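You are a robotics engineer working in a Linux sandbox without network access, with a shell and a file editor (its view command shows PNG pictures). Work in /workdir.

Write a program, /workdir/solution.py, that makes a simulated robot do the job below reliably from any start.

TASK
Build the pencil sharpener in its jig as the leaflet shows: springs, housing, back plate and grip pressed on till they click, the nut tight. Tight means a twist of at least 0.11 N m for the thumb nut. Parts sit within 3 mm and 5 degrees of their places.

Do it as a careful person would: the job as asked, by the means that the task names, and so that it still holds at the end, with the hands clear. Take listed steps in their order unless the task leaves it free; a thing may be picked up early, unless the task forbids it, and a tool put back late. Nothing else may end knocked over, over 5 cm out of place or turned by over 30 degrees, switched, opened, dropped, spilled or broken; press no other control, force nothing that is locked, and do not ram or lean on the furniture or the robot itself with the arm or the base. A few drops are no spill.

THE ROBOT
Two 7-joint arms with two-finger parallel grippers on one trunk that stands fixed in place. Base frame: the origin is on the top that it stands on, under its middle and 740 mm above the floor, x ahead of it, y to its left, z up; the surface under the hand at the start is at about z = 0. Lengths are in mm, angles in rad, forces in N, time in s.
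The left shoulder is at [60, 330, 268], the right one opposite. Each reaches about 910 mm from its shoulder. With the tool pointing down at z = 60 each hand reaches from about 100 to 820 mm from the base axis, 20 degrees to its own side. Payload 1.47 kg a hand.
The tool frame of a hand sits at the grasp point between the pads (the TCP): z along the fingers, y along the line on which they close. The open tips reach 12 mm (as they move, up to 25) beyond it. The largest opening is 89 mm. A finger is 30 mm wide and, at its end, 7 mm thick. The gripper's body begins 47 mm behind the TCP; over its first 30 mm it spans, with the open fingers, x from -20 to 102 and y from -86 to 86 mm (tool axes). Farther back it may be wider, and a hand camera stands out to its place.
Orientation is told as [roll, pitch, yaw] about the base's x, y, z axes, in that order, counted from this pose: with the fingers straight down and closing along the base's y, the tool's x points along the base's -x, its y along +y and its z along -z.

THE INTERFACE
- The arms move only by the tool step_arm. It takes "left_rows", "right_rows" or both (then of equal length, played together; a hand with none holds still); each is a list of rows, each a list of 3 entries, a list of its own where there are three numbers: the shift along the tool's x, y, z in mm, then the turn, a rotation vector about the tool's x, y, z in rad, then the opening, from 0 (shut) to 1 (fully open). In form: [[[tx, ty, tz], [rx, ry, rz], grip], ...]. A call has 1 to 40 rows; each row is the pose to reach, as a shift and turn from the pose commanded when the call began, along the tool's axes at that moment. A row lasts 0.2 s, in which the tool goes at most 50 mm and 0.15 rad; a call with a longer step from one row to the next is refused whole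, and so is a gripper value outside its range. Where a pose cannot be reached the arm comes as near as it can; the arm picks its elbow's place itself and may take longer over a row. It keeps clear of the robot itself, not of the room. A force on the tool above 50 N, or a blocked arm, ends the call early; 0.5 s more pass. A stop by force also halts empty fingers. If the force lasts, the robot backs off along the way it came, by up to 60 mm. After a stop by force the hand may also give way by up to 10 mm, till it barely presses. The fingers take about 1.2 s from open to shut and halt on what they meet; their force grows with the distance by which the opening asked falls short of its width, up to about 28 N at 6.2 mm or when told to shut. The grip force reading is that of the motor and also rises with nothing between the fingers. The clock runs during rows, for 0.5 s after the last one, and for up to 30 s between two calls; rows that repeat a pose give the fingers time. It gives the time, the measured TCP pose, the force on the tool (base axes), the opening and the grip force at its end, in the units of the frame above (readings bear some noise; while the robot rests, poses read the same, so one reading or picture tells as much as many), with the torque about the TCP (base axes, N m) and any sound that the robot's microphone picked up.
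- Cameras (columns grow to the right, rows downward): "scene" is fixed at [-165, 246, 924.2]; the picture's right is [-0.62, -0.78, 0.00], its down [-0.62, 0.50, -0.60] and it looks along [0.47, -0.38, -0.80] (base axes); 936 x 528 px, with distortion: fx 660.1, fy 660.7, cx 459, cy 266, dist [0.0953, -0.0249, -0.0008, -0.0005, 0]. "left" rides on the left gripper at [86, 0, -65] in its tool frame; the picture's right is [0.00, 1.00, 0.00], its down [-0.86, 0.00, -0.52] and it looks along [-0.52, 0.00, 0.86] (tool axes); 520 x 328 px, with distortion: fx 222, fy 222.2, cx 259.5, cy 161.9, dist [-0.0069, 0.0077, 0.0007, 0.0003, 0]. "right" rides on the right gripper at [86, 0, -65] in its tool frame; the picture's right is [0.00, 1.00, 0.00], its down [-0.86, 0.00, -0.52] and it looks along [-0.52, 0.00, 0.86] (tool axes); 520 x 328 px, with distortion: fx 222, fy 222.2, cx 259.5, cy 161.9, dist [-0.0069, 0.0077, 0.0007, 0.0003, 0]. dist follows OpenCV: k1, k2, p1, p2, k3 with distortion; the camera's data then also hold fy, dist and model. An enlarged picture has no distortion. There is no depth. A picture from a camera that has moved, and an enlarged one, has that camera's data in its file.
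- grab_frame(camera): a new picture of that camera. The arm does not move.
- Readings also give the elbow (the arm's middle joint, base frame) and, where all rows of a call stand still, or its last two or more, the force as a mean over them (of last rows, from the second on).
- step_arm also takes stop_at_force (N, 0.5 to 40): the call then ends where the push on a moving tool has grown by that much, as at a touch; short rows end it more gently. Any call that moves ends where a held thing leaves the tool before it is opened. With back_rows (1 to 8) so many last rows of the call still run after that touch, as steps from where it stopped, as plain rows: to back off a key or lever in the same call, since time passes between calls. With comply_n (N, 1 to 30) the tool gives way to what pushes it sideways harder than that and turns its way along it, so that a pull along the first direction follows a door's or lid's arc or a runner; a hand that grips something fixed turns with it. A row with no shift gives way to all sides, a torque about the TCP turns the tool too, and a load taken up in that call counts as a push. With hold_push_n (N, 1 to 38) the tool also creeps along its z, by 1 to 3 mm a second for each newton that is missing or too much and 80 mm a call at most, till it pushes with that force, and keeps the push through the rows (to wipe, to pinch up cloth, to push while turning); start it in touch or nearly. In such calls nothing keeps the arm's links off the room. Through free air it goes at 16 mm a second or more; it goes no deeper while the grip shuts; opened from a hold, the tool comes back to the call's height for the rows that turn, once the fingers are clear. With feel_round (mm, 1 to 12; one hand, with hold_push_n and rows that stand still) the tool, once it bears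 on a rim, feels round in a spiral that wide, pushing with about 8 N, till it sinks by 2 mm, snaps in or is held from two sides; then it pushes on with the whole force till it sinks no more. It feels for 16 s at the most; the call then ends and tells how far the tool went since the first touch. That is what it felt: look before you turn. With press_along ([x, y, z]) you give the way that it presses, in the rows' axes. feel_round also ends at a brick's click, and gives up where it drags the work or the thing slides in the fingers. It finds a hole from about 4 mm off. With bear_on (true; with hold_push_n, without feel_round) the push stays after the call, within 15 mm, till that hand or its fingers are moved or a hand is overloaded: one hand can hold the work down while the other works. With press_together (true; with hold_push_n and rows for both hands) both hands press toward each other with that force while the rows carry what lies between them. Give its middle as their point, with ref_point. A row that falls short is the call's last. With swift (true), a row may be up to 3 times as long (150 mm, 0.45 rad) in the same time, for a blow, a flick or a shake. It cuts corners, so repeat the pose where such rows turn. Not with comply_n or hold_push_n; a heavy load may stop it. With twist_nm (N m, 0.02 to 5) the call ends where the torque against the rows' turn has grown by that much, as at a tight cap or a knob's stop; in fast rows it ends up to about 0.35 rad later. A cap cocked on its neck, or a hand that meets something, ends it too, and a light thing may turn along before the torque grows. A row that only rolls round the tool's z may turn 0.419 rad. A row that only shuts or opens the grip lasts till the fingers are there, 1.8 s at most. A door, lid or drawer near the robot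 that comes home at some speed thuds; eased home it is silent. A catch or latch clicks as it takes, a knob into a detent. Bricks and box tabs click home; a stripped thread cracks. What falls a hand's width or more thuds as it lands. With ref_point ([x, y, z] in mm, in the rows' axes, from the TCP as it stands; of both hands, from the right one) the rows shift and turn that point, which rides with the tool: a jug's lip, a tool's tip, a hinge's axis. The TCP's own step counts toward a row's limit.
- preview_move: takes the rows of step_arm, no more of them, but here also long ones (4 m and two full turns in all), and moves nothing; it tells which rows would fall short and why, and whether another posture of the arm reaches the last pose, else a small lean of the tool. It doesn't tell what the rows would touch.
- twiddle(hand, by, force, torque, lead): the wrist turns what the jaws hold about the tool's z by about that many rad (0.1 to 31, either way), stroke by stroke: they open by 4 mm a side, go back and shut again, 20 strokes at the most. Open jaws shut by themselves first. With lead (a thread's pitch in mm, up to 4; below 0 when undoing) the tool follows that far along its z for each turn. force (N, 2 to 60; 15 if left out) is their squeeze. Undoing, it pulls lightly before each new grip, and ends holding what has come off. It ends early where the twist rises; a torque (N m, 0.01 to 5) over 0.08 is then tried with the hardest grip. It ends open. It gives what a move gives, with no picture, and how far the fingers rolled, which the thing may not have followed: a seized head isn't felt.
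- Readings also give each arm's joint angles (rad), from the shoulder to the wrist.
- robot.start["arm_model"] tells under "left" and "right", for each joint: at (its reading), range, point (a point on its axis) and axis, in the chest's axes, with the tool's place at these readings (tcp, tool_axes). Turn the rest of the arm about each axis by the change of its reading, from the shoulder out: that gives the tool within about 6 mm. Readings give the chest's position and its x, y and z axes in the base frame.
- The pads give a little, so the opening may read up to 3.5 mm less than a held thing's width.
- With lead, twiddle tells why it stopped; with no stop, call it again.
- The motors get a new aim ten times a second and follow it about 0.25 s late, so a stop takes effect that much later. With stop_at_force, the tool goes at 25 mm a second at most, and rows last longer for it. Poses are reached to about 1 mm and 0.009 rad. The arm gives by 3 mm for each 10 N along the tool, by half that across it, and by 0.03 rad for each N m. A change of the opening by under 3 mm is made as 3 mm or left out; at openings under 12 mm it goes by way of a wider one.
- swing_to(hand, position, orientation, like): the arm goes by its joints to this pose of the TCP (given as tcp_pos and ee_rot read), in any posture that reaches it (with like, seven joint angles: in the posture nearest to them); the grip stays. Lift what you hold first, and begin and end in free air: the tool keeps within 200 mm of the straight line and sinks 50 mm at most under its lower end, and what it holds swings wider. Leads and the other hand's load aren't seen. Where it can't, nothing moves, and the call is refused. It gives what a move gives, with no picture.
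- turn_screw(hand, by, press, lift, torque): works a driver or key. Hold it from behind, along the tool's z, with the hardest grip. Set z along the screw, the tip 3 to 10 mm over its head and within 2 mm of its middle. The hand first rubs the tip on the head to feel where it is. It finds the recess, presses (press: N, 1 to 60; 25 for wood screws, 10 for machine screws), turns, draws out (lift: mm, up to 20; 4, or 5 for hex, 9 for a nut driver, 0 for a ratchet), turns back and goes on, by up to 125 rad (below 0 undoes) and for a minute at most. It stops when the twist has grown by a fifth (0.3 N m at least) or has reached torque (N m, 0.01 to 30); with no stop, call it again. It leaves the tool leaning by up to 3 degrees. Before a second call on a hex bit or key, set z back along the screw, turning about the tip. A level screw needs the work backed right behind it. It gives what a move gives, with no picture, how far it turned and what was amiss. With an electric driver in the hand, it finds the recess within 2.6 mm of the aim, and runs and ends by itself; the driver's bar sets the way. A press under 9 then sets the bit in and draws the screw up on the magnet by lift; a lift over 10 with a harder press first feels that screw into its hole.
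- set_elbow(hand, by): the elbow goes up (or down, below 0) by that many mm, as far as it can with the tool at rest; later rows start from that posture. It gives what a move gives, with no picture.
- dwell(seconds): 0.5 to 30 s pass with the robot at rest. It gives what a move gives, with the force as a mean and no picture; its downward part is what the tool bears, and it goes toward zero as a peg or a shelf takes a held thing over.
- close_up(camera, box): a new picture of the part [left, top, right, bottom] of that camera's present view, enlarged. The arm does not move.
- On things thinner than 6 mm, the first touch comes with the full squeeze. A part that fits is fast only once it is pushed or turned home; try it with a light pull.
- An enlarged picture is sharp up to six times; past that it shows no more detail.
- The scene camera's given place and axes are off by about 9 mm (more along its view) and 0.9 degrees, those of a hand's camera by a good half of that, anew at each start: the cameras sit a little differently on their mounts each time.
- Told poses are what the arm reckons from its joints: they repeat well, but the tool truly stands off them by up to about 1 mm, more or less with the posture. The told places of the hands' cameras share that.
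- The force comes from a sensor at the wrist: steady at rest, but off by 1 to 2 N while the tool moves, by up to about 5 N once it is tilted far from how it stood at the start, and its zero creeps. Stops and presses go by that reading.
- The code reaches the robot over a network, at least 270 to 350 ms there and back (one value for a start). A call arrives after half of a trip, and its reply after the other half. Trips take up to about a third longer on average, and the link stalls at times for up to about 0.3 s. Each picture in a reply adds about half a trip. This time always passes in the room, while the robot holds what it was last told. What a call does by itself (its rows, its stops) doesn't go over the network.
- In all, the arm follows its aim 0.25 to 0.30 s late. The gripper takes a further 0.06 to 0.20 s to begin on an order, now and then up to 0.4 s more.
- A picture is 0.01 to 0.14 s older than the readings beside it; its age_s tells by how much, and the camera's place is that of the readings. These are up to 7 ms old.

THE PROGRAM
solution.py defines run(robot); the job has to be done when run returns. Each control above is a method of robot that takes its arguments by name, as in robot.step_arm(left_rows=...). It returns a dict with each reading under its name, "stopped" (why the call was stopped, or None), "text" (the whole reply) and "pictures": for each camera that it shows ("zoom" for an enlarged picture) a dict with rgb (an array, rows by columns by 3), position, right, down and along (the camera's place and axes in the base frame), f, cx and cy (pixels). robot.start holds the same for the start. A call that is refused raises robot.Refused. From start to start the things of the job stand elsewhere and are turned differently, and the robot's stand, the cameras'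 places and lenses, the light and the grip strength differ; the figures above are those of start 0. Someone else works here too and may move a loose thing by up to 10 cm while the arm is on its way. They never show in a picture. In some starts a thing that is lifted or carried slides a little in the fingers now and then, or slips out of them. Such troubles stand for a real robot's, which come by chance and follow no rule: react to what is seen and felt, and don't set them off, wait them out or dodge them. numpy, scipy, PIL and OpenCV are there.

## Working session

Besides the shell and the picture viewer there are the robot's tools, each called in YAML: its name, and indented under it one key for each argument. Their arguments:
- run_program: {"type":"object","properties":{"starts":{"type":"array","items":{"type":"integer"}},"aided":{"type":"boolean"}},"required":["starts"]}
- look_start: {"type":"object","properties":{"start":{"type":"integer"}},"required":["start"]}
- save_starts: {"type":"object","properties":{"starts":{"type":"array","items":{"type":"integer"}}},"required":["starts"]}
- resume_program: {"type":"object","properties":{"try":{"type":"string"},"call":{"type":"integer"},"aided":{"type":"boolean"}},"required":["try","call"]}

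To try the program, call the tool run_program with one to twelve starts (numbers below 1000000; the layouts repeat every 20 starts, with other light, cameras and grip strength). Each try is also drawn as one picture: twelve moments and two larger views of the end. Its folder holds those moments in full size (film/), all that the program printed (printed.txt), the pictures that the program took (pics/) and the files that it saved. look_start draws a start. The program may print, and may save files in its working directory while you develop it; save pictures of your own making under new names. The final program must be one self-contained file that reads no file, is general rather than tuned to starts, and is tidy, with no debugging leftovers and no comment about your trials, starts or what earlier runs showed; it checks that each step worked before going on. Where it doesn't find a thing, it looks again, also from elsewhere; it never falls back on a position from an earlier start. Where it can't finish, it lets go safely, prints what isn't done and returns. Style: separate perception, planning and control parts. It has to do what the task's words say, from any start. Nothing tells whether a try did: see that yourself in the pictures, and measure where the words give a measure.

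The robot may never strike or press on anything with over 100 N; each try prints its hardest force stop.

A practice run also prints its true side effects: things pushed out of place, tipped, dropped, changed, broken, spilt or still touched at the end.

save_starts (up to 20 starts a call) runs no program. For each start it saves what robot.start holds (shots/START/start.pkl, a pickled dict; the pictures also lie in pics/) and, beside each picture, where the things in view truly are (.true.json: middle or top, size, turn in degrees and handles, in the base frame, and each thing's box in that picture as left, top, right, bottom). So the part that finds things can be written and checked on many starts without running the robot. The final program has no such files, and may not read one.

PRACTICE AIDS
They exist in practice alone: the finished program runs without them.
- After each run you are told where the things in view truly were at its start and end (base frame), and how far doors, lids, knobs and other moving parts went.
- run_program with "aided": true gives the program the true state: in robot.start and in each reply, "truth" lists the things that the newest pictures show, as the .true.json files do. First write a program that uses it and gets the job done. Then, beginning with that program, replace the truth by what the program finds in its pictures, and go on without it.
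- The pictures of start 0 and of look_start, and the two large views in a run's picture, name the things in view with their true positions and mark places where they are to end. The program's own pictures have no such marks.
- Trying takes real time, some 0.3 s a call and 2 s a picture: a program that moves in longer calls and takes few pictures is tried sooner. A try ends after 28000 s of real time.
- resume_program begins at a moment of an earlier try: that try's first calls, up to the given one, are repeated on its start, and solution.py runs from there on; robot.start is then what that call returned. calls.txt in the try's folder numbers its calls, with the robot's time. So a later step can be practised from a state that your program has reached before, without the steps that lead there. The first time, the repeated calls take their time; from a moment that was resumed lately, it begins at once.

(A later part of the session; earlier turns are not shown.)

```bash
cd /workdir; cat src/00_head.py src/10_shape.py src/20_view.py
```

```text
"""Builds the pencil sharpener in its jig, step by step as the leaflet shows.

Sections: geometry, part models, perception, planning, control, the job.
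Lengths are in mm, angles in rad, forces in N.  Poses are 4x4 matrices.
A hand's frame has its origin at the TCP, z towards the wrist and x away from the camera.
The jig's frame has its origin under the spindle, on the table, and x towards the chuck's tabs.
"""
from dataclasses import dataclass, field

import cv2
import numpy as np
from scipy.spatial.transform import Rotation

# =============================================================================
# Geometry
# =============================================================================

def rigid(rotation=np.eye(3), position=(0, 0, 0)):
    pose = np.eye(4)
    pose[:3, :3], pose[:3, 3] = rotation, position
    return pose


def flat(x=0.0, y=0.0, z=0.0, yaw=0.0):
    """Pose of an upright thing."""
    c, s = np.cos(yaw), np.sin(yaw)
    return rigid([[c, -s, 0], [s, c, 0], [0, 0, 1]], (x, y, z))


def leaning(lean):
    """A turn about y that tips z towards -x."""
    return from_vector([0, 0, 0, 0, -lean, 0])


def inverse(pose):
    return rigid(pose[:3, :3].T, -pose[:3, :3].T @ pose[:3, 3])


def apply(pose, points):
    return np.asarray(points, float) @ pose[:3, :3].T + pose[:3, 3]


def from_vector(vector):
    """Pose from a shift and a rotation vector."""
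    return rigid(Rotation.from_rotvec(vector[3:]).as_matrix(), vector[:3])


def to_vector(pose):
    return np.r_[pose[:3, 3], Rotation.from_matrix(pose[:3, :3]).as_rotvec()]


def shifted(pose, dx=0.0, dy=0.0, dz=0.0):
    return flat(dx, dy, dz) @ pose


def yaw_of(pose):
    return float(np.arctan2(-pose[0, 1], pose[1, 1]))


def between(a, b, share):
    return a @ from_vector(share * to_vector(inverse(a) @ b))


def tilt_of(pose):
    return float(np.arccos(min(1.0, abs(pose[2, 2]))))


def wrap(angle, period=2 * np.pi):
    return (angle + period / 2) % period - period / 2


def unit(vectors):
    return vectors / np.maximum(np.linalg.norm(vectors, axis=-1, keepdims=True), 1e-9)


def cross2(a, b):
    return a[..., 0] * b[..., 1] - a[..., 1] * b[..., 0]


# =============================================================================
# Part models
# =============================================================================

@dataclass
class Prism:
    """An upright solid between two heights; its first loop is the outline, the others are holes."""
    loops: list
    low: float
    high: float
    colour: str = ""
    clear: bool = False

    def __post_init__(self):
        self.starts = np.vstack(self.loops)
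        self.runs = np.vstack([np.roll(loop, -1, 0) - loop for loop in self.loops])
        self.corner_min, self.corner_max = self.starts.min(0), self.starts.max(0)

    def covers(self, xy):
        rise = xy[:, None, 1] - self.starts[:, 1]
        spans = (rise >= 0) != (rise - self.runs[:, 1] >= 0)
        left = cross2(self.runs, xy[:, None] - self.starts) * self.runs[:, 1] > 0
        return (spans & left).sum(1) % 2 == 1

    def distance(self, points):
        """How far the points are from this solid and all that lies under it; below zero inside."""
        gap = points[:, None, :2] - self.starts
        along = ((gap * self.runs).sum(2) / ((self.runs ** 2).sum(1) + 1e-12)).clip(0, 1)
        beside = np.sqrt(((gap - along[..., None] * self.runs) ** 2).sum(2).min(1))
        beside = np.where(self.covers(points[:, :2]), -beside, beside)
        above = points[:, 2] - self.high
        return np.where((beside > 0) & (above > 0), np.hypot(beside, above), np.maximum(beside, above))

    def blocks(self, points, eye):
        """Which of the sight lines from the points to the eye pass through this solid."""
        rays = eye - points
        slope = np.where(np.abs(rays[:, 2]) < 1e-6, 1e-6, rays[:, 2])
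        t = np.sort(np.c_[self.low - points[:, 2], self.high - points[:, 2]] / slope[:, None], axis=1).clip(0, 1)
        a, b = points[:, :2] + t[:, :1] * rays[:, :2], points[:, :2] + t[:, 1:] * rays[:, :2]
        near = np.flatnonzero((t[:, 1] > t[:, 0]) & (np.maximum(a, b) > self.corner_min).all(1)
                              & (np.minimum(a, b) < self.corner_max).all(1))
        hit = np.zeros(len(points), bool)
        if len(near):
            a, step = a[near], (b - a)[near, None]
            gap = self.starts - a[:, None]
            det = cross2(step, self.runs) + 1e-12
            s, u = cross2(gap, self.runs) / det, cross2(gap, step) / det
            hit[near] = ((s > 0) & (s < 1) & (u >= 0) & (u < 1)).any(1) | self.covers(a)
        return hit


class Shape:
    """A rigid thing: solids that hide and collide, and points on the edges that a camera can see.

    An edge point has a tangent and an outward direction.  With a radius it lies inside a rounded
    edge or on a cylinder's axis, and what is seen is the silhouette at that distance from it.
    """

    def __init__(self, spacing=1.0):
        self.spacing = spacing
        self.prisms = []
        self.rows = []
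        self._edges = None

    @property
    def edges(self):
        if self._edges is None:
            table = np.vstack(self.rows)
            self._edges = table[:, :3], table[:, 3:6], table[:, 6:9], table[:, 9], table[:, 10]
        return self._edges

    def count(self, length, least=2):
        return max(least, int(round(length / self.spacing)))

    def add(self, points, tangents, outward, radius=0.0, weight=1.0):
        n = len(points)
        self.rows.append(np.c_[points, np.broadcast_to(tangents, (n, 3)), np.broadcast_to(outward, (n, 3)),
                               np.full(n, radius), np.full(n, weight)])
        self._edges = None

    def line(self, a, b, outward, radius=0.0, weight=1.0):
        a, b = np.array(a, float), np.array(b, float)
        n = self.count(np.linalg.norm(b - a))
        self.add(a + np.outer((np.arange(n) + 0.5) / n, b - a), unit(b - a), outward, radius, weight)

    def arc(self, x, y, z, r, start=0.0, sweep=2 * np.pi, side=1, radius=0.0, weight=1.0):
        n = self.count(r * sweep, int(sweep * 4))
        angle = start + sweep * (np.arange(n) + 0.5) / n
        c, s, zero = np.cos(angle), np.sin(angle), np.zeros(n)
        self.add(np.c_[x + r * c, y + r * s, zero + z], np.c_[-s, c, zero], np.c_[side * c, side * s, zero + 0.5],
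                 radius, weight)

    def flanks(self, x, y, r, low, high, weight=1.0):
        """The two silhouettes of an upright cylinder."""
        for a, b in ((low, high), (high, low)):
            self.line((x, y, a), (x, y, b), (0, 0, 0), r, weight)

    def rim(self, x0, x1, y0, y1, z, corners=(0, 0), side=1, radius=0.0, weight=1.0):
        """A level rectangle; corners are the radii at its low-x and high-x ends."""
        back, front = corners
        self.line((x0 + back, y0, z), (x1 - front, y0, z), (0, -side, 0.5), radius, weight)
        self.line((x0 + back, y1, z), (x1 - front, y1, z), (0, side, 0.5), radius, weight)
        self.line((x0, y0 + back, z), (x0, y1 - back, z), (-side, 0, 0.5), radius, weight)
        self.line((x1, y0 + front, z), (x1, y1 - front, z), (side, 0, 0.5), radius, weight)
        for x, y, r, start in corner_arcs(x0, x1, y0, y1, corners):
            if r > 1:
                self.arc(x, y, z, r, start, np.pi / 2, side, radius, weight)

    def uprights(self, x0, x1, y0, y1, low, high, corners=(0, 0), weight=1.0):
        for x, y, r, start in corner_arcs(x0, x1, y0, y1, corners):
            middle = start + np.pi / 4
            self.line((x, y, low), (x, y, high), (np.cos(middle), np.sin(middle), 0), r, weight)

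    def solid(self, outline, low, high, colour, holes=(), clear=False):
        self.prisms.append(Prism([outline, *holes], low, high, colour, clear))

    def box(self, x0, x1, y0, y1, low, high, colour, corners=(0, 0), holes=(), bevel=0.0, weight=1.0, foot=0.5):
        """A block; its top edges may be rounded by the bevel, and its foot line counts less."""
        y0, y1 = sorted((y0, y1))
        self.solid(rectangle(x0, x1, y0, y1, corners), low, high - 0.6 * bevel, colour, holes)
        inner = tuple(max(0.0, r - bevel) for r in corners)
        self.rim(x0 + bevel, x1 - bevel, y0 + bevel, y1 - bevel, high - bevel, inner, 1, bevel, weight)
        if foot:
            self.rim(x0, x1, y0, y1, low + 0.5 * bevel, corners, weight=weight * foot)
        self.uprights(x0, x1, y0, y1, low + bevel, high - bevel, corners, weight)

    def guide(self, x0, x1, y0, y1, low, high, colour, inset, taper):
        """A block whose top is chamfered."""
        y0, y1 = sorted((y0, y1))
        self.box(x0, x1, y0, y1, low, high - taper, colour)
        self.solid(rectangle(x0 + inset, x1 - inset, y0 + inset, y1 - inset), high - taper, high, colour)
        self.rim(x0 + inset, x1 - inset, y0 + inset, y1 - inset, high, weight=0.5)

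    def cylinder(self, x, y, r, low, high, colour, bore=0.0, bevel=0.0, weight=1.0, foot=0.5):
        self.solid(circle(x, y, r), low, high - 0.6 * bevel, colour, [circle(x, y, bore)] if bore else ())
        self.flanks(x, y, r, low + bevel, high - bevel, weight)
        self.arc(x, y, high - bevel, r - bevel, radius=bevel, weight=weight)
        if foot:
            self.arc(x, y, low + bevel, r, weight=weight * foot)
        if bore:
            self.arc(x, y, high - bevel, bore, side=-1, weight=weight)

    def pin(self, x, y, r, low, high, colour, tip, taper=2.0, weight=1.0):
        """A rod whose end tapers to the tip radius."""
        self.solid(circle(x, y, r), low, high - taper, colour)
        self.solid(circle(x, y, tip), high - taper, high, colour)
        self.flanks(x, y, r, low + 1, high - taper, weight)
        self.arc(x, y, high, tip, weight=weight)

    def teeth(self, count, root, tip, z, phase=0.0, weight=1.0):
        """The outline of a gear's teeth, inner ones if the tip radius is the smaller."""
        side = np.sign(tip - root)
        for middle in phase + np.arange(count) * 2 * np.pi / count:
            angles = middle + np.array([-0.7, -0.3, -0.13, 0.13, 0.3]) * 2 * np.pi / count
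            corners = np.c_[np.cos(angles), np.sin(angles)] * np.c_[[root, root, tip, tip, root]]
            for a, b in zip(corners, corners[1:]):
                self.line((*a, z), (*b, z), (*(side * unit(b - a)[::-1] * [1, -1]), 0.5), weight=weight)


def corner_arcs(x0, x1, y0, y1, corners):
    back, front = corners
    return [(x1 - front, y1 - front, front, 0.0), (x0 + back, y1 - back, back, np.pi / 2),
            (x0 + back, y0 + back, back, np.pi), (x1 - front, y0 + front, front, 1.5 * np.pi)]


def rectangle(x0, x1, y0, y1, corners=(0, 0)):
    return np.array([(x + r * np.cos(start + a), y + r * np.sin(start + a))
                     for x, y, r, start in corner_arcs(x0, x1, y0, y1, corners)
                     for a in np.linspace(0, np.pi / 2, 7 if r > 0 else 1)])


def circle(x, y, r):
    angle = np.linspace(0, 2 * np.pi, 16 if r < 6 else 32, endpoint=False)
    return np.c_[x + r * np.cos(angle), y + r * np.sin(angle)]


# =============================================================================
# Perception
# =============================================================================

class View:
    """An undistorted picture by a hand's camera (x right, y down, z along the view), and how the hand stood."""

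    def __init__(self, picture, hand, mount, opening):
        self.rgb = picture["rgb"]
        self.focal = picture["f"]
        self.centre = np.array([picture["cx"], picture["cy"]])
        self.size = np.array(self.rgb.shape[1::-1])
        self.hand, self.opening = hand, opening
        self.pose = hand @ mount
        self._slopes = {}

    def project(self, points):
        local = (points - self.pose[:3, 3]) @ self.pose[:3, :3]
        return self.centre + self.focal * local[..., :2] / np.maximum(local[..., 2:], 1.0)

    def rays(self, pixels):
        pixels = (np.asarray(pixels, float) - self.centre) / self.focal
        return np.concatenate([pixels, np.ones_like(pixels[..., :1])], -1) @ self.pose[:3, :3].T

    def onto_plane(self, pixels, z):
        rays = self.rays(pixels)
        return self.pose[:3, 3] + rays * (z - self.pose[2, 3]) / np.minimum(rays[..., 2:], -1e-3)

    def contains(self, pixels, margin=3):
        return ((pixels > margin) & (pixels < self.size - 1 - margin)).all(-1)

    def slopes(self, blur):
        """Gradients of brightness and of two colour differences, by column and by row, and the brightness."""
        if blur not in self._slopes:
            r, g, b = cv2.split(cv2.GaussianBlur(self.rgb.astype(np.float32), (0, 0), blur))
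            picture = cv2.merge([(r + g + b) / 3, r - g, (r + g) / 2 - b])
            self._slopes[blur] = [cv2.Scharr(picture, -1, dx, 1 - dx, scale=blur / 32) for dx in (1, 0)]
            self._slopes[blur].append(picture[..., 0] + 25.0)
        return self._slopes[blur]

    def edge_strength(self, pixels, normals, offsets, blur):
        """At places along each normal: the slope across the edge, and its contrast if it runs the expected way."""
        tangents = normals[:, ::-1] * [-1, 1]
        across = along = level = 0.0
        for slide in (-1.5 * blur, 0.0, 1.5 * blur):
            at = ((pixels + slide * tangents)[:, None] + offsets[:, None] * normals[:, None]).astype(np.float32)
            gx, gy, light = (cv2.remap(g, at[..., 0], at[..., 1], cv2.INTER_LINEAR, borderMode=cv2.BORDER_REPLICATE)
                             for g in self.slopes(blur))
            across = across + gx * normals[:, None, :1] + gy * normals[:, None, 1:]
            along = along + gx * tangents[:, None, :1] + gy * tangents[:, None, 1:]
            level = level + light
        size = np.linalg.norm(across, axis=2)
        return size, np.maximum(0.0, size - 0.8 * np.linalg.norm(along, axis=2)) / level


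def hidden(points, eye, bodies):
    """Which points the bodies, as (shape, pose), hide from the eye."""
    result = np.zeros(len(points), bool)
    for shape, pose in bodies:
        back = inverse(pose)
        local, local_eye = apply(back, points), apply(back, eye)
        for prism in shape.prisms:
            if not prism.clear:
                result |= prism.blocks(local, local_eye)
    return result


def contour(shape, pose, eye):
    """The shape's edge points as seen from the eye: places, tangents, outward directions and which of them exist."""
    points, tangents, outward, radius, _ = shape.edges
    upright = (radius > 0) & (np.abs(tangents[:, 2]) > 0.99)
    points, tangents, outward = apply(pose, points), tangents @ pose[:3, :3].T, outward @ pose[:3, :3].T
    sight = unit(points - eye)
    side = unit(np.cross(tangents, sight))
    facing = (side * outward).sum(1)
    side[facing < -1e-6] *= -1
    on_corner = np.abs(outward).sum(1) > 1e-6
    exists = ~(upright & on_corner & (np.abs(facing) < 0.7))
    outward = np.where(upright[:, None], side, outward)
    on_silhouette = upright | ((outward * sight).sum(1) > -0.35)
    side = np.where(on_silhouette[:, None], side, unit(outward + 0.5 * pose[:3, 2]))
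    return points + radius[:, None] * side, tangents, outward, exists


class EdgeTrace:
    """The visible edge points of a shape in one view, with the picture's edges along their normals."""

    def __init__(self, view, shape, pose, others, reach, blur=1.0):
        eye = view.pose[:3, 3]
        points, tangents, outward, exists = contour(shape, pose, eye)
        pixels = view.project(points)
        index = np.flatnonzero(exists & view.contains(pixels))
        index = index[~hidden(points[index] + 0.25 * outward[index], eye, [(shape, pose)])]
        if others:
            free = points[index] + 0.25 * outward[index] + 0.8 * unit(eye - points[index])
            index = index[~hidden(free, eye, others)]
        self.view, self.index = view, index
        self.points, self.pixels = points[index], pixels[index]
        run = view.project(self.points + 0.01 * tangents[index]) - self.pixels
        self.normals = unit(run)[:, ::-1] * [1, -1]
        self.scale = view.focal / np.linalg.norm(pose[:3, 3] - eye)
        self.weights = shape.edges[4][index] * np.minimum(1.0, np.linalg.norm(run, axis=1) / 0.01 / self.scale + 0.1)
        steps = int(np.ceil(max(4.0, reach * self.scale) / (0.6 * blur)))
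        self.offsets = np.arange(-steps, steps + 1) * 0.6 * blur
        if len(index):
            size, strength = view.edge_strength(self.pixels, self.normals, self.offsets, blur)
            self._find_peaks(size, strength)

    def _find_peaks(self, size, strength):
        before, here, after = size[:, :-2], size[:, 1:-1], size[:, 2:]
        peak = (here > before) & (here >= after)
        quality = strength[:, 1:-1] ** 2
        quality = np.where(peak, quality / (quality + 0.025 ** 2), 0.0)
        bend = np.minimum(before - 2 * here + after, -1e-9)
        place = self.offsets[1:-1] + np.clip(0.5 * (before - after) / bend, -1, 1) * (self.offsets[1] - self.offsets[0])
        best = np.argsort(-quality, axis=1)[:, :max(4, len(self.offsets) // 8)]
        self.peaks, self.quality = np.take_along_axis(place, best, 1), np.take_along_axis(quality, best, 1)

    def displacement(self, points):
        return ((self.view.project(points) - self.pixels) * self.normals).sum(-1)

    def match(self, shift, width):
        """For edge points shifted along their normals: how far off the picture's edge is, and how sure that is."""
        miss = self.peaks - shift[:, None]
        share = self.quality * np.exp(-0.5 * (miss / width) ** 2)
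        total = share.sum(1)
        return (share * miss).sum(1) / (total + 1e-9), total / (total + 0.25), share.max(1)
```

```bash
cd /workdir; cat src/30_fit.py src/40_plan.py src/50_control.py dev/d_survey.py
```

```text
@dataclass
class Fit:
    """A pose found in pictures: the share of its edges that the pictures bear out, and how many were in view."""
    pose: np.ndarray
    score: float
    points: int


def sensitivities(trace, pivot):
    """How far each edge point moves across its edge, in pixels, for small shifts and turns about the pivot."""
    arms = trace.points - pivot[:3, 3]
    moves = [np.broadcast_to(axis, arms.shape) for axis in pivot[:3, :3].T]
    moves += [np.cross(axis, arms) for axis in pivot[:3, :3].T]
    return np.stack([trace.displacement(trace.points + 1e-4 * move) / 1e-4 for move in moves], 1)


def traces_of(views, shape, pose, others, width):
    traces = []
    for view in views:
        scale = view.focal / np.linalg.norm(pose[:3, 3] - view.pose[:3, 3])
        trace = EdgeTrace(view, shape, pose, others, 2.5 * width, 1.0 if width * scale < 5 else 2.0)
        if len(trace.index):
            traces.append(trace)
    return traces


def settle(traces, jacobians, width, spread, offset):
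    """The step in the unknowns that lays the edge points on the pictures' edges, given their prior spread."""
    step = np.zeros(len(spread))
    for _ in range(8):
        matrix, pull = np.diag(spread ** -2.0), -(offset + step) / spread ** 2
        for trace, jacobian in zip(traces, jacobians):
            pixels = max(0.8, width * trace.scale)
            miss, sure, _ = trace.match(jacobian @ step, pixels)
            weight = sure * trace.weights / (3 * pixels ** 2)
            matrix += jacobian.T @ (jacobian * weight[:, None])
            pull += jacobian.T @ (weight * miss)
        step += np.linalg.solve(matrix, pull)
    return step


def rate(views, shape, pose, others=(), width=0.25):
    traces = traces_of(views, shape, pose, others, width)
    if not traces:
        return Fit(pose, 0.0, 0)
    found = np.concatenate([t.match(np.zeros(len(t.index)), max(1.0, width * t.scale))[2] for t in traces])
    weights = np.concatenate([t.weights for t in traces])
    return Fit(pose, float(found @ weights / (weights.sum() + 3)), len(weights))


def refine(views, shape, pose, spread, others=(), widths=(1.5, 0.8, 0.4, 0.2, 0.2), pivot=None, start=None):
    """Fits a shape's pose; spread is the uncertainty of the given pose along and about the pivot's axes."""
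    pivot = pose if pivot is None else pivot
    spread, rest = np.array(spread, float), inverse(pivot) @ pose
    offset = np.zeros(6) if start is None else to_vector(inverse(pivot) @ start @ inverse(rest))
    for width in widths:
        frame = pivot @ from_vector(offset)
        traces = traces_of(views, shape, frame @ rest, others, width)
        step = settle(traces, [sensitivities(trace, frame) for trace in traces], width, spread, offset)
        offset = to_vector(from_vector(offset) @ from_vector(step))
    return rate(views, shape, pivot @ from_vector(offset) @ rest, others)


# =============================================================================
# Planning
# =============================================================================

def polar(base, hand):
    """A hand pose about an arm's base: radius, azimuth, height, turn (0 with the camera outermost) and lean."""
    dx, dy = hand[:2, 3] - base
    azimuth, heading = np.arctan2(dy, dx), yaw_of(hand)
    upright = flat(yaw=-heading) @ hand
    return np.array([np.hypot(dx, dy), azimuth, hand[2, 3], wrap(heading - azimuth - np.pi),
                     np.arctan2(-upright[0, 2], upright[2, 2])])


def from_polar(base, radius, azimuth, z, turn=0.0, lean=0.0):
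    return flat(*base, 0, azimuth) @ flat(radius, 0, z, np.pi + turn) @ leaning(lean)


def arc_between(base, start, goal):
    """Poses that go round the base rather than across it, and never wind the wrist through its end stop."""
    a, b = polar(base, start), polar(base, goal)
    change = b - a
    length = np.linalg.norm([change[0], change[1] * max(a[0], b[0]), change[2]])
    n = int(max(1, np.ceil(length / 44), np.ceil((abs(change[1] + change[3]) + abs(change[4])) / 0.135)))
    return [from_polar(base, *(a + change * i / n)) for i in range(1, n)] + [goal]


# =============================================================================
# Control
# =============================================================================

class Stuck(Exception):
    """A step that can't be done."""


class Arm:
    """One arm with its gripper and camera.  It keeps count of the pose last commanded, as rows start from that."""

    FLIP = np.array([-1.0, 1.0, -1.0])
    ROW_SHIFT, ROW_TURN, ROWS = 45.0, 0.14, 40

    def __init__(self, robot, side):
        self.robot, self.side = robot, side
        self.reading = robot.start
        model = robot.start["arm_model"][side]
        self.base = (np.array(model["point"][0]) + robot.start["chest position"])[:2]
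        self.sense = np.sign(model["axis"][0][2])
        self.aim, self.grip = self.pose, 1.0
        picture = robot.start["pictures"][side]
        self.told_mount = inverse(self.pose) @ rigid(camera_axes(picture), picture["position"])
        self.mount = self.told_mount
        self.lens = picture["f"], np.array([picture["cx"], picture["cy"]]), np.array(picture["rgb"].shape[1::-1])

    def read(self, name):
        return np.array(self.reading[f"{self.side}_{name}"], float)

    @property
    def pose(self):
        return rigid(Rotation.from_euler("xyz", self.read("ee_rot")).as_matrix(), self.read("tcp_pos"))

    @property
    def opening(self):
        return float(self.read("grip_width"))

    def rows(self, poses):
        steps = [to_vector(inverse(self.aim) @ pose) for pose in poses]
        return {f"{self.side}_rows": [[(self.FLIP * s[:3]).tolist(), (self.FLIP * s[3:]).tolist(), self.grip] for s in steps]}

    def can_follow(self, poses):
        """Whether the joints, and the robot's own body, let the hand pass through these poses."""
        keep = np.unique(np.linspace(len(poses) - 1, 0, self.ROWS).round().astype(int))
        return "every row is in reach" in self.robot.preview_move(**self.rows([poses[i] for i in keep]))["text"]

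    def follow(self, poses, stride=ROW_SHIFT, **options):
        """Moves through the poses in straight lines; returns why the move was stopped, or None."""
        path = [self.aim]
        for goal in poses:
            start, step = path[-1], to_vector(inverse(path[-1]) @ goal)
            n = int(max(1, np.ceil(np.linalg.norm(step[:3]) / stride), np.ceil(np.linalg.norm(step[3:]) / self.ROW_TURN)))
            path += [between(start, goal, (i + 1) / n) for i in range(n)]
        for first in range(1, len(path), self.ROWS):
            part = path[first:first + self.ROWS]
            self.reading = self.robot.step_arm(**self.rows(part), **options)
            if self.reading["stopped"]:
                self.aim = nearest_on([self.aim] + part, self.pose)
                return self.reading["stopped"]
            self.aim = part[-1]
        return None

    def swing(self, goal):
        """Goes by the joints, into the posture with the elbow straight above the line from the base to the hand."""
        _, azimuth, _, turn, _ = polar(self.base, goal)
        like = [float(self.sense * azimuth), -0.3, 0.0, 2.2, 0.0, 1.2, float(self.sense * -turn)]
        self.reading = self.robot.swing_to(hand=self.side, position=goal[:3, 3].tolist(), like=like,
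                                           orientation=Rotation.from_matrix(goal[:3, :3]).as_euler("xyz").tolist())
        self.aim = goal

    def open_to(self, width):
        self.grip = float(np.clip(width / FULL_OPENING, 0, 1))
        self.reading = self.robot.step_arm(**self.rows([self.aim]))

    def picture(self, box):
        self.reading = self.robot.close_up(camera=self.side, box=[float(v) for v in box])
        picture = self.reading["pictures"]["zoom"]
        hand = rigid(camera_axes(picture) @ self.told_mount[:3, :3].T, self.read("tcp_pos"))
        return View(picture, hand, self.mount, self.opening)

    def picture_of(self, points, margin=4.0):
        """The largest picture that holds these points."""
        focal, centre, size = self.lens
        local = apply(inverse(self.pose @ self.mount), points)
        pixels = (centre + focal * local[:, :2] / np.maximum(local[:, 2:], 1.0)).clip(0, size)
        low, high = pixels.min(0) - margin, pixels.max(0) + margin
        span = size * np.clip(((high - low) / size).max(), 1 / 6, 1)
        corner = ((low + high - span) / 2).clip(0, size - span)
        return self.picture([*corner, *(corner + span)])


def camera_axes(picture):
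    return Rotation.from_matrix(np.c_[picture["right"], picture["down"], picture["along"]]).as_matrix()


def nearest_on(path, pose):
    """The pose on the path that lies nearest to the given one."""
    options = []
    for a, b in zip(path, path[1:]):
        run = b[:3, 3] - a[:3, 3]
        options.append(between(a, b, np.clip((pose[:3, 3] - a[:3, 3]) @ run / (run @ run + 1e-9), 0, 1)))
    return min(options, key=lambda option: np.linalg.norm(to_vector(inverse(option) @ pose) * [1, 1, 1, 30, 30, 30]))


import pickle
FULL_OPENING=88.8
def run(robot):
    L,R=Arm(robot,'left'),Arm(robot,'right'); out=[]; truth={}
    def keep(v,tag):
        out.append(dict(rgb=v.rgb,f=v.focal,cx=v.centre[0],cy=v.centre[1],hand=v.hand,opening=v.opening,tag=tag,mount=R.told_mount))
        for t in R.reading.get('truth',[]): truth[t['name']+str(t['centre'])]=t
    try:
        for a in (L,R):
            p=polar(a.base,a.aim); p[0]-=40; p[2]=400; print(a.follow([from_polar(a.base,*p)]))
        L.swing(from_polar(L.base,220,-.3,620)); print(L.read('joint angles'),L.read('elbow'))
        R.grip=0.
        for k,(r,az,turn) in enumerate([(330,-1.1,0),(380,0,0),(480,.87,-.87),(430,1.3,2.3),(280,.8,2.35)]):
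            G=from_polar(R.base,r,az,330,turn)
            if k==0: R.swing(G); R.open_to(0)
            else:
                path=arc_between(R.base,R.aim,G); print(R.can_follow(path),R.follow(path))
            print(R.reading['time_s'],R.read('joint angles'),to_vector(inverse(G)@R.pose).round(3))
            for v0 in (0,126):
                for u0 in (0,160,320): keep(R.picture([u0,v0,u0+200,v0+126]),k)
    finally:
        pickle.dump(dict(pics=out,truth=list(truth.values())),open('a.pkl','wb'))
```

```bash
cd /workdir; cat dev/models_par.py dev/lay.py dev/mont.py dev/ba.py; cat runs/015_start3/calls.txt | head -20; cat runs/015_start3/printed.txt | head; ls runs/015_start3 runs/015_start3/film
```

```text
def jig(p):
    s=Shape(1.2)
    s.box(p['x0'],p['x1'],-p['w'],p['w'],0,p['t'],'dark',corners=(p['rc'],p['rc']),bevel=p['bv'],foot=.5)
    s.box(p['b0'],p['b1'],-p['bw'],p['bw'],p['t'],p['h'],'grey')
    s.guide(p['b1'],p['l1'],-p['lw'],p['lw'],p['t'],p['kh']+p['gz'],'grey',p['gc'],p['gz'])
    def post(x0,x1,y0,y1,low):
        s.guide(x0,x1,y0,y1,low,p['ph']+p['cz'],'yellow',p['c'],p['cz'])
    for k in (1,-1):
        s.box(-26-p['ew'],-26+p['ew'],k*p['w'],k*p['el'],0,p['et'],'dark')
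        post(p['s0'],p['s1'],k*p['yi'],k*p['yo'],p['t']); post(p['f0'],p['f1'],k*p['yi'],k*p['yo'],p['t'])
        post(-52-p['n1'],-52-p['e0'],k*p['ey0'],k*p['ey1'],p['t']); post(p['e0'],p['e1'],k*p['ty0'],k*p['ty1'],p['t'])
        s.guide(p['g0'],p['g1'],k*p['gy0'],k*p['gy1'],p['t'],p['gh']+p['gz'],'grey',p['gc'],p['gz']); s.guide(p['k0'],p['k1'],k*p['ky0'],k*p['ky1'],p['t'],p['kh']+p['gz'],'grey',p['gc'],p['gz'])
    return s
jig.p=dict(x0=-96,x1=54,w=45,t=10,rc=4,b0=-85.5,b1=-29.6,bw=34,h=22.3,l1=-23.5,lw=20,c=1.2,cz=2,ph=25.6,gh=20.2,gz=2,gc=1.2,bv=.8,ew=12,el=67,et=3,s0=-78,s1=-66,f0=6,f1=18,yi=29.6,yo=35.6,e0=30.6,e1=34,n1=36.6,ey0=12,ey1=24,ty0=16,ty1=22,g0=6,g1=21.5,gy0=23.6,gy1=35.6,k0=23.6,k1=29.8,ky0=16,ky1=22,kh=14)
def front(p):
    s=Shape(1.0)
    s.box(p['x0'],p['x1'],-p['w'],p['w'],0,p['t'],'teal',corners=(p['r0'],p['r1']),bevel=.5,holes=[rectangle(p['w0'],p['w1'],-p['ww'],p['ww']),circle(0,0,p['rc'])]+[circle(k*p['hx'],k*p['hy'],p['hr']) for k in(1,-1)])
    for z in (0,p['t']):
        s.rim(p['w0'],p['w1'],-p['ww'],p['ww'],z,side=-1); s.arc(0,0,z,p['rc'],side=-1)
        for k in (1,-1): s.arc(k*p['hx'],k*p['hy'],z,p['hr'],side=-1)
    s.cylinder(0,0,p['bo'],p['t'],p['bh'],'teal',bore=p['bi'])
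    for k in (1,-1):
        s.cylinder(k*p['px'],-k*p['py'],p['pr'],p['t'],p['pz'],'teal'); s.pin(k*p['px'],-k*p['py'],p['qr'],p['pz'],p['qz'],'teal',p['qt'])
        s.box(p['l0'],p['l1'],k*p['li'],k*p['lo'],p['t'],p['lz'],'teal',bevel=.6,weight=.4)
    s.box(p['li']+1,p['lo']+1,-9,9,p['t'],p['lz'],'teal',bevel=.6,weight=.4); s.box(-53-p['lo'],-53-p['li'],-9,9,p['t'],p['lz'],'teal',bevel=.6,weight=.4)
    return s
front.p=dict(x0=-82,x1=30,w=29,t=8,r0=4,r1=14,w0=-75.7,w1=-32.7,ww=23.5,rc=4.5,hx=16.5,hy=16.5,hr=3.1,bo=11,bi=8.5,bh=12,px=16.5,py=16.5,pr=4.2,pz=48,qr=2,qz=58,qt=1.2,l0=-21,l1=9,li=24.1,lo=26.1,lz=12)
def chuck(p):
    s=Shape(1.0)
    s.box(-p['a'],p['a'],-p['w'],p['w'],0,p['t'],'brass',corners=(p['r'],p['r']),bevel=p['b'],holes=[circle(0,0,p['h'])])
    s.arc(0,0,p['t']-.5,p['h'],side=-1)
    for k in (1,-1):
        s.pin(k*p['x'],k*p['y'],p['pr'],p['t'],p['pz'],'steel',p['pt']); s.box(p['a'],p['tx'],k*p['t0'],k*p['t1'],0,p['tz'],'cream',bevel=1,weight=.5)
    return s
chuck.p=dict(a=23,w=23,t=12,r=8,b=1,h=5.5,x=16.5,y=16.5,pr=2.5,pz=46,pt=1.5,tx=40,t0=5,t1=13,tz=10.5)
def back(p):
    s=Shape(1.2)
    s.box(p['x0'],p['x1'],-p['w'],p['w'],p['z0'],p['t'],'teal',corners=(p['r0'],p['r1']),bevel=p['b'],holes=[circle(0,0,p['h'])]); s.arc(0,0,p['t'],p['h'],side=-1)
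    return s
back.p=dict(x0=-82,x1=30,w=29,z0=3,t=11,r0=4,r1=14,b=.6,h=4.5)
def housing(p):
    s=Shape(1.5); t=p['t']
    s.box(-82,p['x1'],-p['w'],p['w'],0,p['h'],'red',corners=(p['r0'],p['r1']),holes=[rectangle(-82+t,p['x1']-t,-p['w']+t,p['w']-t,(p['i0'],p['i1']))])
    for z in (0,p['h']): s.rim(-82+t,p['x1']-t,-p['w']+t,p['w']-t,z,(p['i0'],p['i1']),side=-1)
    return s
housing.p=dict(x1=30,w=29,h=52,r0=4,r1=14,t=2.5,i0=1.5,i1=11.5)
def drawer(p):
    s=Shape(1.0)
    s.box(-p['a'],p['a'],-p['w'],p['w'],0,p['h'],'clear'); s.rim(p['s0'],p['s1'],-p['sw'],p['sw'],p['h']+.1,weight=2)
    return s
drawer.p=dict(a=21,w=23,h=54,s0=13,s1=17,sw=18)
def bush(p):
    s=Shape(.5); s.cylinder(0,0,p['r'],0,p['h'],'brass',bore=p['b'],bevel=.4); return s
bush.p=dict(r=8,h=14,b=4.2)
def collar(p):
    s=Shape(.5); s.cylinder(0,0,p['r'],0,p['h'],'black',bore=p['b'],bevel=.4); return s
collar.p=dict(r=9,h=8,b=4.6)
def crank(p):
    s=Shape(.6); L,a,b,t=p['L'],p['a'],p['b'],p['t']; al=np.arcsin((a-b)/L)
    u=np.linspace(-np.pi/2-al,np.pi/2+al,14); v=np.linspace(np.pi/2+al,1.5*np.pi-al,12); q=p['q']
    s.solid(np.r_[np.c_[a*np.cos(u),a*np.sin(u)],np.c_[-L+b*np.cos(v),b*np.sin(v)]],0,t,'steel',[rectangle(-q,q,-q,q)])
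    for z in (0,t):
        s.arc(0,0,z,a,u[0],u[-1]-u[0]); s.arc(-L,0,z,b,v[0],v[-1]-v[0])
        for k in(1,-1): s.line((-a*np.sin(al),k*a*np.cos(al),z),(-L-b*np.sin(al),k*b*np.cos(al),z),(0,k,.5))
    s.rim(-q,q,-q,q,t,side=-1); s.pin(-L,0,p['pr'],t,p['pz'],'steel',p['pt']); s.flanks(0,0,a,0,t); s.flanks(-L,0,b,0,t)
    return s
crank.p=dict(L=45,a=9,b=7,t=8,q=3.1,pr=2.4,pz=24,pt=1.5)
def _spring(s,p,x,z):
    s.cylinder(x,0,p['cr'],z,z+20,'steel',weight=.4); s.cylinder(x,0,p['kr'],z+p['k0'],z+p['k1'],'black',bevel=.4,foot=.5)
def _roller(s,p,x,z):
    s.cylinder(x,0,p['rr'],z,z+22,'steel',weight=.4); s.solid(circle(x,0,5.),z+22,z+28,'brass'); s.arc(x,0,z+p['rz'],p['rh'],side=-1,weight=3)
def _spindle(s,p,x,z):
    s.cylinder(x,0,p['fr'],z+10,z+p['fz'],'steel'); s.box(x+p['a0'],x+p['a1'],-p['aw'],p['aw'],z+p['az0'],z+p['az'],'steel')
    s.pin(x+p['px'],0,p['pr'],z+p['az'],z+p['pz'],'steel',p['pt']); s.cylinder(x,0,p['sr'],z+p['fz'],z+p['sz'],'steel')
    s.box(x-p['q'],x+p['q'],-p['q'],p['q'],z+p['sz'],z+p['qz'],'steel'); s.pin(x,0,p['tr'],z+p['qz'],z+p['tz'],'steel',p['tt'],weight=.5)
def block(p):
    s=Shape(.8); s.box(-p['L'],p['L'],-p['w'],p['w'],0,p['t'],'wood',corners=(p['r'],p['r']),bevel=.5,weight=.5)
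    _spindle(s,p,p['x0'],2); _roller(s,p,p['x1'],12); _spring(s,p,p['x2'],12); _spring(s,p,p['x3'],12)
    return s
block.p=dict(L=100,w=25,t=12,r=3,x0=-68,x1=-15,x2=30,x3=75,cr=5.2,kr=5.5,k0=20,k1=29,rr=5.8,rz=28,rh=2.3,fr=8,fz=15,a0=6.5,a1=15,aw=4,az0=10.5,az=14.5,px=10.5,pr=2,pz=40,pt=1.2,sr=4,sz=65,q=2.8,qz=72,tr=2.4,tz=84,tt=1.7)
def nut(p):
    s=Shape(.6); s.cylinder(0,0,p['r'],p['z0'],p['h'],'brass',weight=.5); s.arc(0,0,p['h'],p['b'],side=-1,weight=3); return s
nut.p=dict(r=11.8,z0=4,h=13,b=2.7)
def grip(p):
    s=Shape(.5); s.cylinder(0,0,p['r'],0,p['z1'],'cream',foot=1); s.solid(circle(0,0,p['R']),p['z2'],p['z2']+1,'cream');s.solid(circle(0,0,p['t']),p['z2'],p['h'],'cream'); s.arc(0,0,p['z2'],p['R']); s.arc(0,0,p['h'],p['t']); return s
grip.p=dict(r=7.5,z1=17,z2=20,R=8.4,t=6.3,h=25)
import json,glob,numpy as np,pickle
def layout(s):
    d={}
    for f in sorted(glob.glob(f'/workdir/shots/{s}/pics/*.true.json')):
        for t in json.load(open(f))['things']:
            n=t['name']
            if n=='feed spring':
                n='spring0' if 'spring0' not in d or d['spring0']['centre']==t['centre'] else 'spring1'
            d[n]=t
    return d
if __name__=='__main__':
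    for s in range(20):
        d=layout(s); o=[]
        for n,t in d.items():
            c=np.array(t['centre'][:2]); r=np.linalg.norm(c-[60,-330]); l=np.linalg.norm(c-[60,330]); p=np.linalg.norm(c)
            if r<215 or l<215 or p<160: o.append(f"{n}({c[0]:.0f},{c[1]:.0f}) "+(f"R{r:.0f}" if r<215 else '')+(f"L{l:.0f}" if l<215 else '')+(f" P{p:.0f}" if p<160 else ''))
        print(s,len(d),'; '.join(o))
    st=pickle.load(open('/workdir/shots/0/start.pkl','rb')); print(st['arm_model']['right']); print([k for k in st])
import sys,cv2,numpy as np,glob
def mont(ims,out,cols=3,scale=1.0,gain=1.0,labels=None):
    h=max(i.shape[0] for i in ims); w=max(i.shape[1] for i in ims)
    L=[]
    for k,i in enumerate(ims):
        c=np.zeros((h,w,3),np.uint8); c[:i.shape[0],:i.shape[1]]=np.clip(i*gain,0,255)
        if scale!=1: c=cv2.resize(c,None,fx=scale,fy=scale,interpolation=cv2.INTER_AREA if scale<1 else cv2.INTER_CUBIC)
        cv2.putText(c,str(labels[k]) if labels else str(k),(3,14),0,.45,(0,255,255),1)
        L.append(c)
    while len(L)%cols: L.append(np.zeros_like(L[0]))
    cv2.imwrite(out,np.vstack([np.hstack(L[i:i+cols]) for i in range(0,len(L),cols)]))
if __name__=='__main__':
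    out=sys.argv[1]; cols=int(sys.argv[2]); sc=float(sys.argv[3]); f=sys.argv[4:]
    mont([cv2.imread(x) for x in f],out,cols,sc,labels=[x.split('/')[-1][:-4] for x in f])
import pickle,sys
for f in ['00_head','10_shape','20_view','30_fit']: exec(open(f'/workdir/src/{f}.py').read())
exec(open('/workdir/dev/models_par.py').read())
sys.path.insert(0,'/workdir/dev'); from mont import mont
np.set_printoptions(suppress=True,linewidth=170,precision=3)
TAPE={'mode':'rec','v':[],'i':0}; _c=Shape.count
def count(self,l,least=2):
    if TAPE['mode']=='rec': n=_c(self,l,least); TAPE['v'].append(n); return n
    TAPE['i']+=1; return TAPE['v'][TAPE['i']-1]
Shape.count=count
def build(fn,p,rec=False):
    TAPE['mode']='rec' if rec else 'play'; TAPE['i']=0
    if rec: TAPE['v']=[]
    return fn(p)
def told(p): return rigid(Rotation.from_matrix(np.array([p['right'],p['down'],p['along']]).T).as_matrix(),p['position'])
def overlay(v,tr,gain=1.4):
    im=cv2.resize(np.clip(v.rgb[:,:,::-1]*gain,0,255).astype(np.uint8),None,fx=2,fy=2,interpolation=cv2.INTER_CUBIC)
    q=tr.match(np.zeros(len(tr.index)),1.)[2] if len(tr.index) else []
    for (x,y),k in zip(tr.pixels*2+.5,q): cv2.circle(im,(int(x*8),int(y*8)),7,(0,255,0) if k>.3 else (0,0,255),-1,cv2.LINE_AA,3)
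    return im
def ba(fn,pics,pose,X=np.zeros(6),freeX=False,sig=1.,stages=(4,3,2,1.2,.7,.4,.25,.2),fixed=(),groups=None,csig=.25,dimfrom=2):
    p=dict(fn.p); keys=[k for k in p if k not in fixed]; p0=np.array([p[k] for k in keys],float); nd=len(keys)
    groups=groups or [tuple(np.round(q['tool'][:3].ravel(),2)) for q in pics]; gs=sorted(set(groups)); gi=[gs.index(g) for g in groups]
    th=np.r_[p0,np.zeros(6),X,np.zeros(6*len(gs))]; th0=th.copy()
    views=[View(q,told(q)) for q in pics]; C0=[v.pose.copy() for v in views]
    def state(th,i): return pose@from_vector(th[nd:nd+6]),C0[i]@from_vector(th[nd+6:nd+12])@from_vector(th[nd+12+6*gi[i]:nd+18+6*gi[i]])
    for si,w in enumerate(stages):
        sd=np.r_[np.full(nd,sig if si>=dimfrom else 1e-4),20,20,1 if not freeX else .01,1e-4,1e-4,.5,([5]*3+[.01]*3) if freeX else [1e-4]*6,([csig]*3+[.001]*3)*len(gs)]
        for rep in range(2):
            sh=build(fn,{**p,**dict(zip(keys,th[:nd]))},True)
            shs=[build(fn,{**p,**dict(zip(keys,th[:nd]+.01*np.eye(nd)[j]))}) for j in range(nd)]
            TR=[];JJ=[]
            for i,v in enumerate(views):
                B,v.pose=state(th,i); tr=EdgeTrace(v,sh,B,[],2.5*w,1. if w<1.5 else 2.); TR.append(tr); J=np.zeros((len(tr.index),len(th)))
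                for j in range(nd): J[:,j]=tr.displacement(contour(shs[j],B,v.pose[:3,3])[0][tr.index])/.01
                loc=apply(inverse(B),tr.points); keep=v.pose
                for j in list(range(nd,nd+12))+list(range(nd+12+6*gi[i],nd+18+6*gi[i])):
                    t2=th.copy(); t2[j]+=1e-4; B2,v.pose=state(t2,i); J[:,j]=tr.displacement(apply(B2,loc))/1e-4
                v.pose=keep; J[np.abs(J[:,:nd]).max(1)>10*tr.scale]=0; JJ.append(J)
            d=np.zeros(len(th))
            for it in range(8):
                H=np.diag(1/sd**2); g=(th0-th-d)/sd**2
                for tr,J in zip(TR,JJ):
                    if not len(J): continue
                    wd=max(.8,w*tr.scale); r,c,_=tr.match(J@d,wd); W=c*tr.weights/(wd**2*3); H+=J.T@(J*W[:,None]); g+=J.T@(W*r)
                d+=np.linalg.solve(H,g)
            th=th+d
    cov=np.sqrt(np.diag(np.linalg.inv(H)))
    print(fn.__name__,' '.join(f'{k}={v:.2f}'+('?' if c>.15 else '') for k,v,c in zip(keys,th,cov)))
    print(' pose',to_vector(state(th,0)[0]),'X',th[nd+6:nd+12],'cam rms',th[nd+12:].reshape(-1,6).std(0),'score',np.mean([np.average(t.match(np.zeros(len(t.index)),1.)[2],weights=t.weights) for t in TR if len(t.index)]).round(2))
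    return th[nd+6:nd+12],[overlay(v,t) for v,t in zip(views,TR)]
1 1.2 s step_arm
2 3.0 s step_arm
3 6.9 s swing_to
4 9.1 s swing_to
5 11.4 s step_arm
6 11.8 s close_up
None
None
[ 0.255 -0.288  0.024  1.04   0.01   2.389 -0.014] [ 28.1 337.  563.9]
11.4 [ 0.241  0.072  0.113  1.471 -0.079  1.6   -1.777] [ 2.52843e+02 -4.83167e+02  6.76000e+01 -1.05000e-01  2.00000e-02
 -3.05200e+00]
Traceback (most recent call last):
runs/015_start3:
a.pkl
calls.txt
film
film.png
pics
printed.txt
solution.py

runs/015_start3/film:
00_0s.png
01_0s.png
02_0s.png
03_7s.png
04_7s.png
05_7s.png
06_7s.png
07_7s.png
08_7s.png
09_12s.png
10_12s.png
11_12s.png
```

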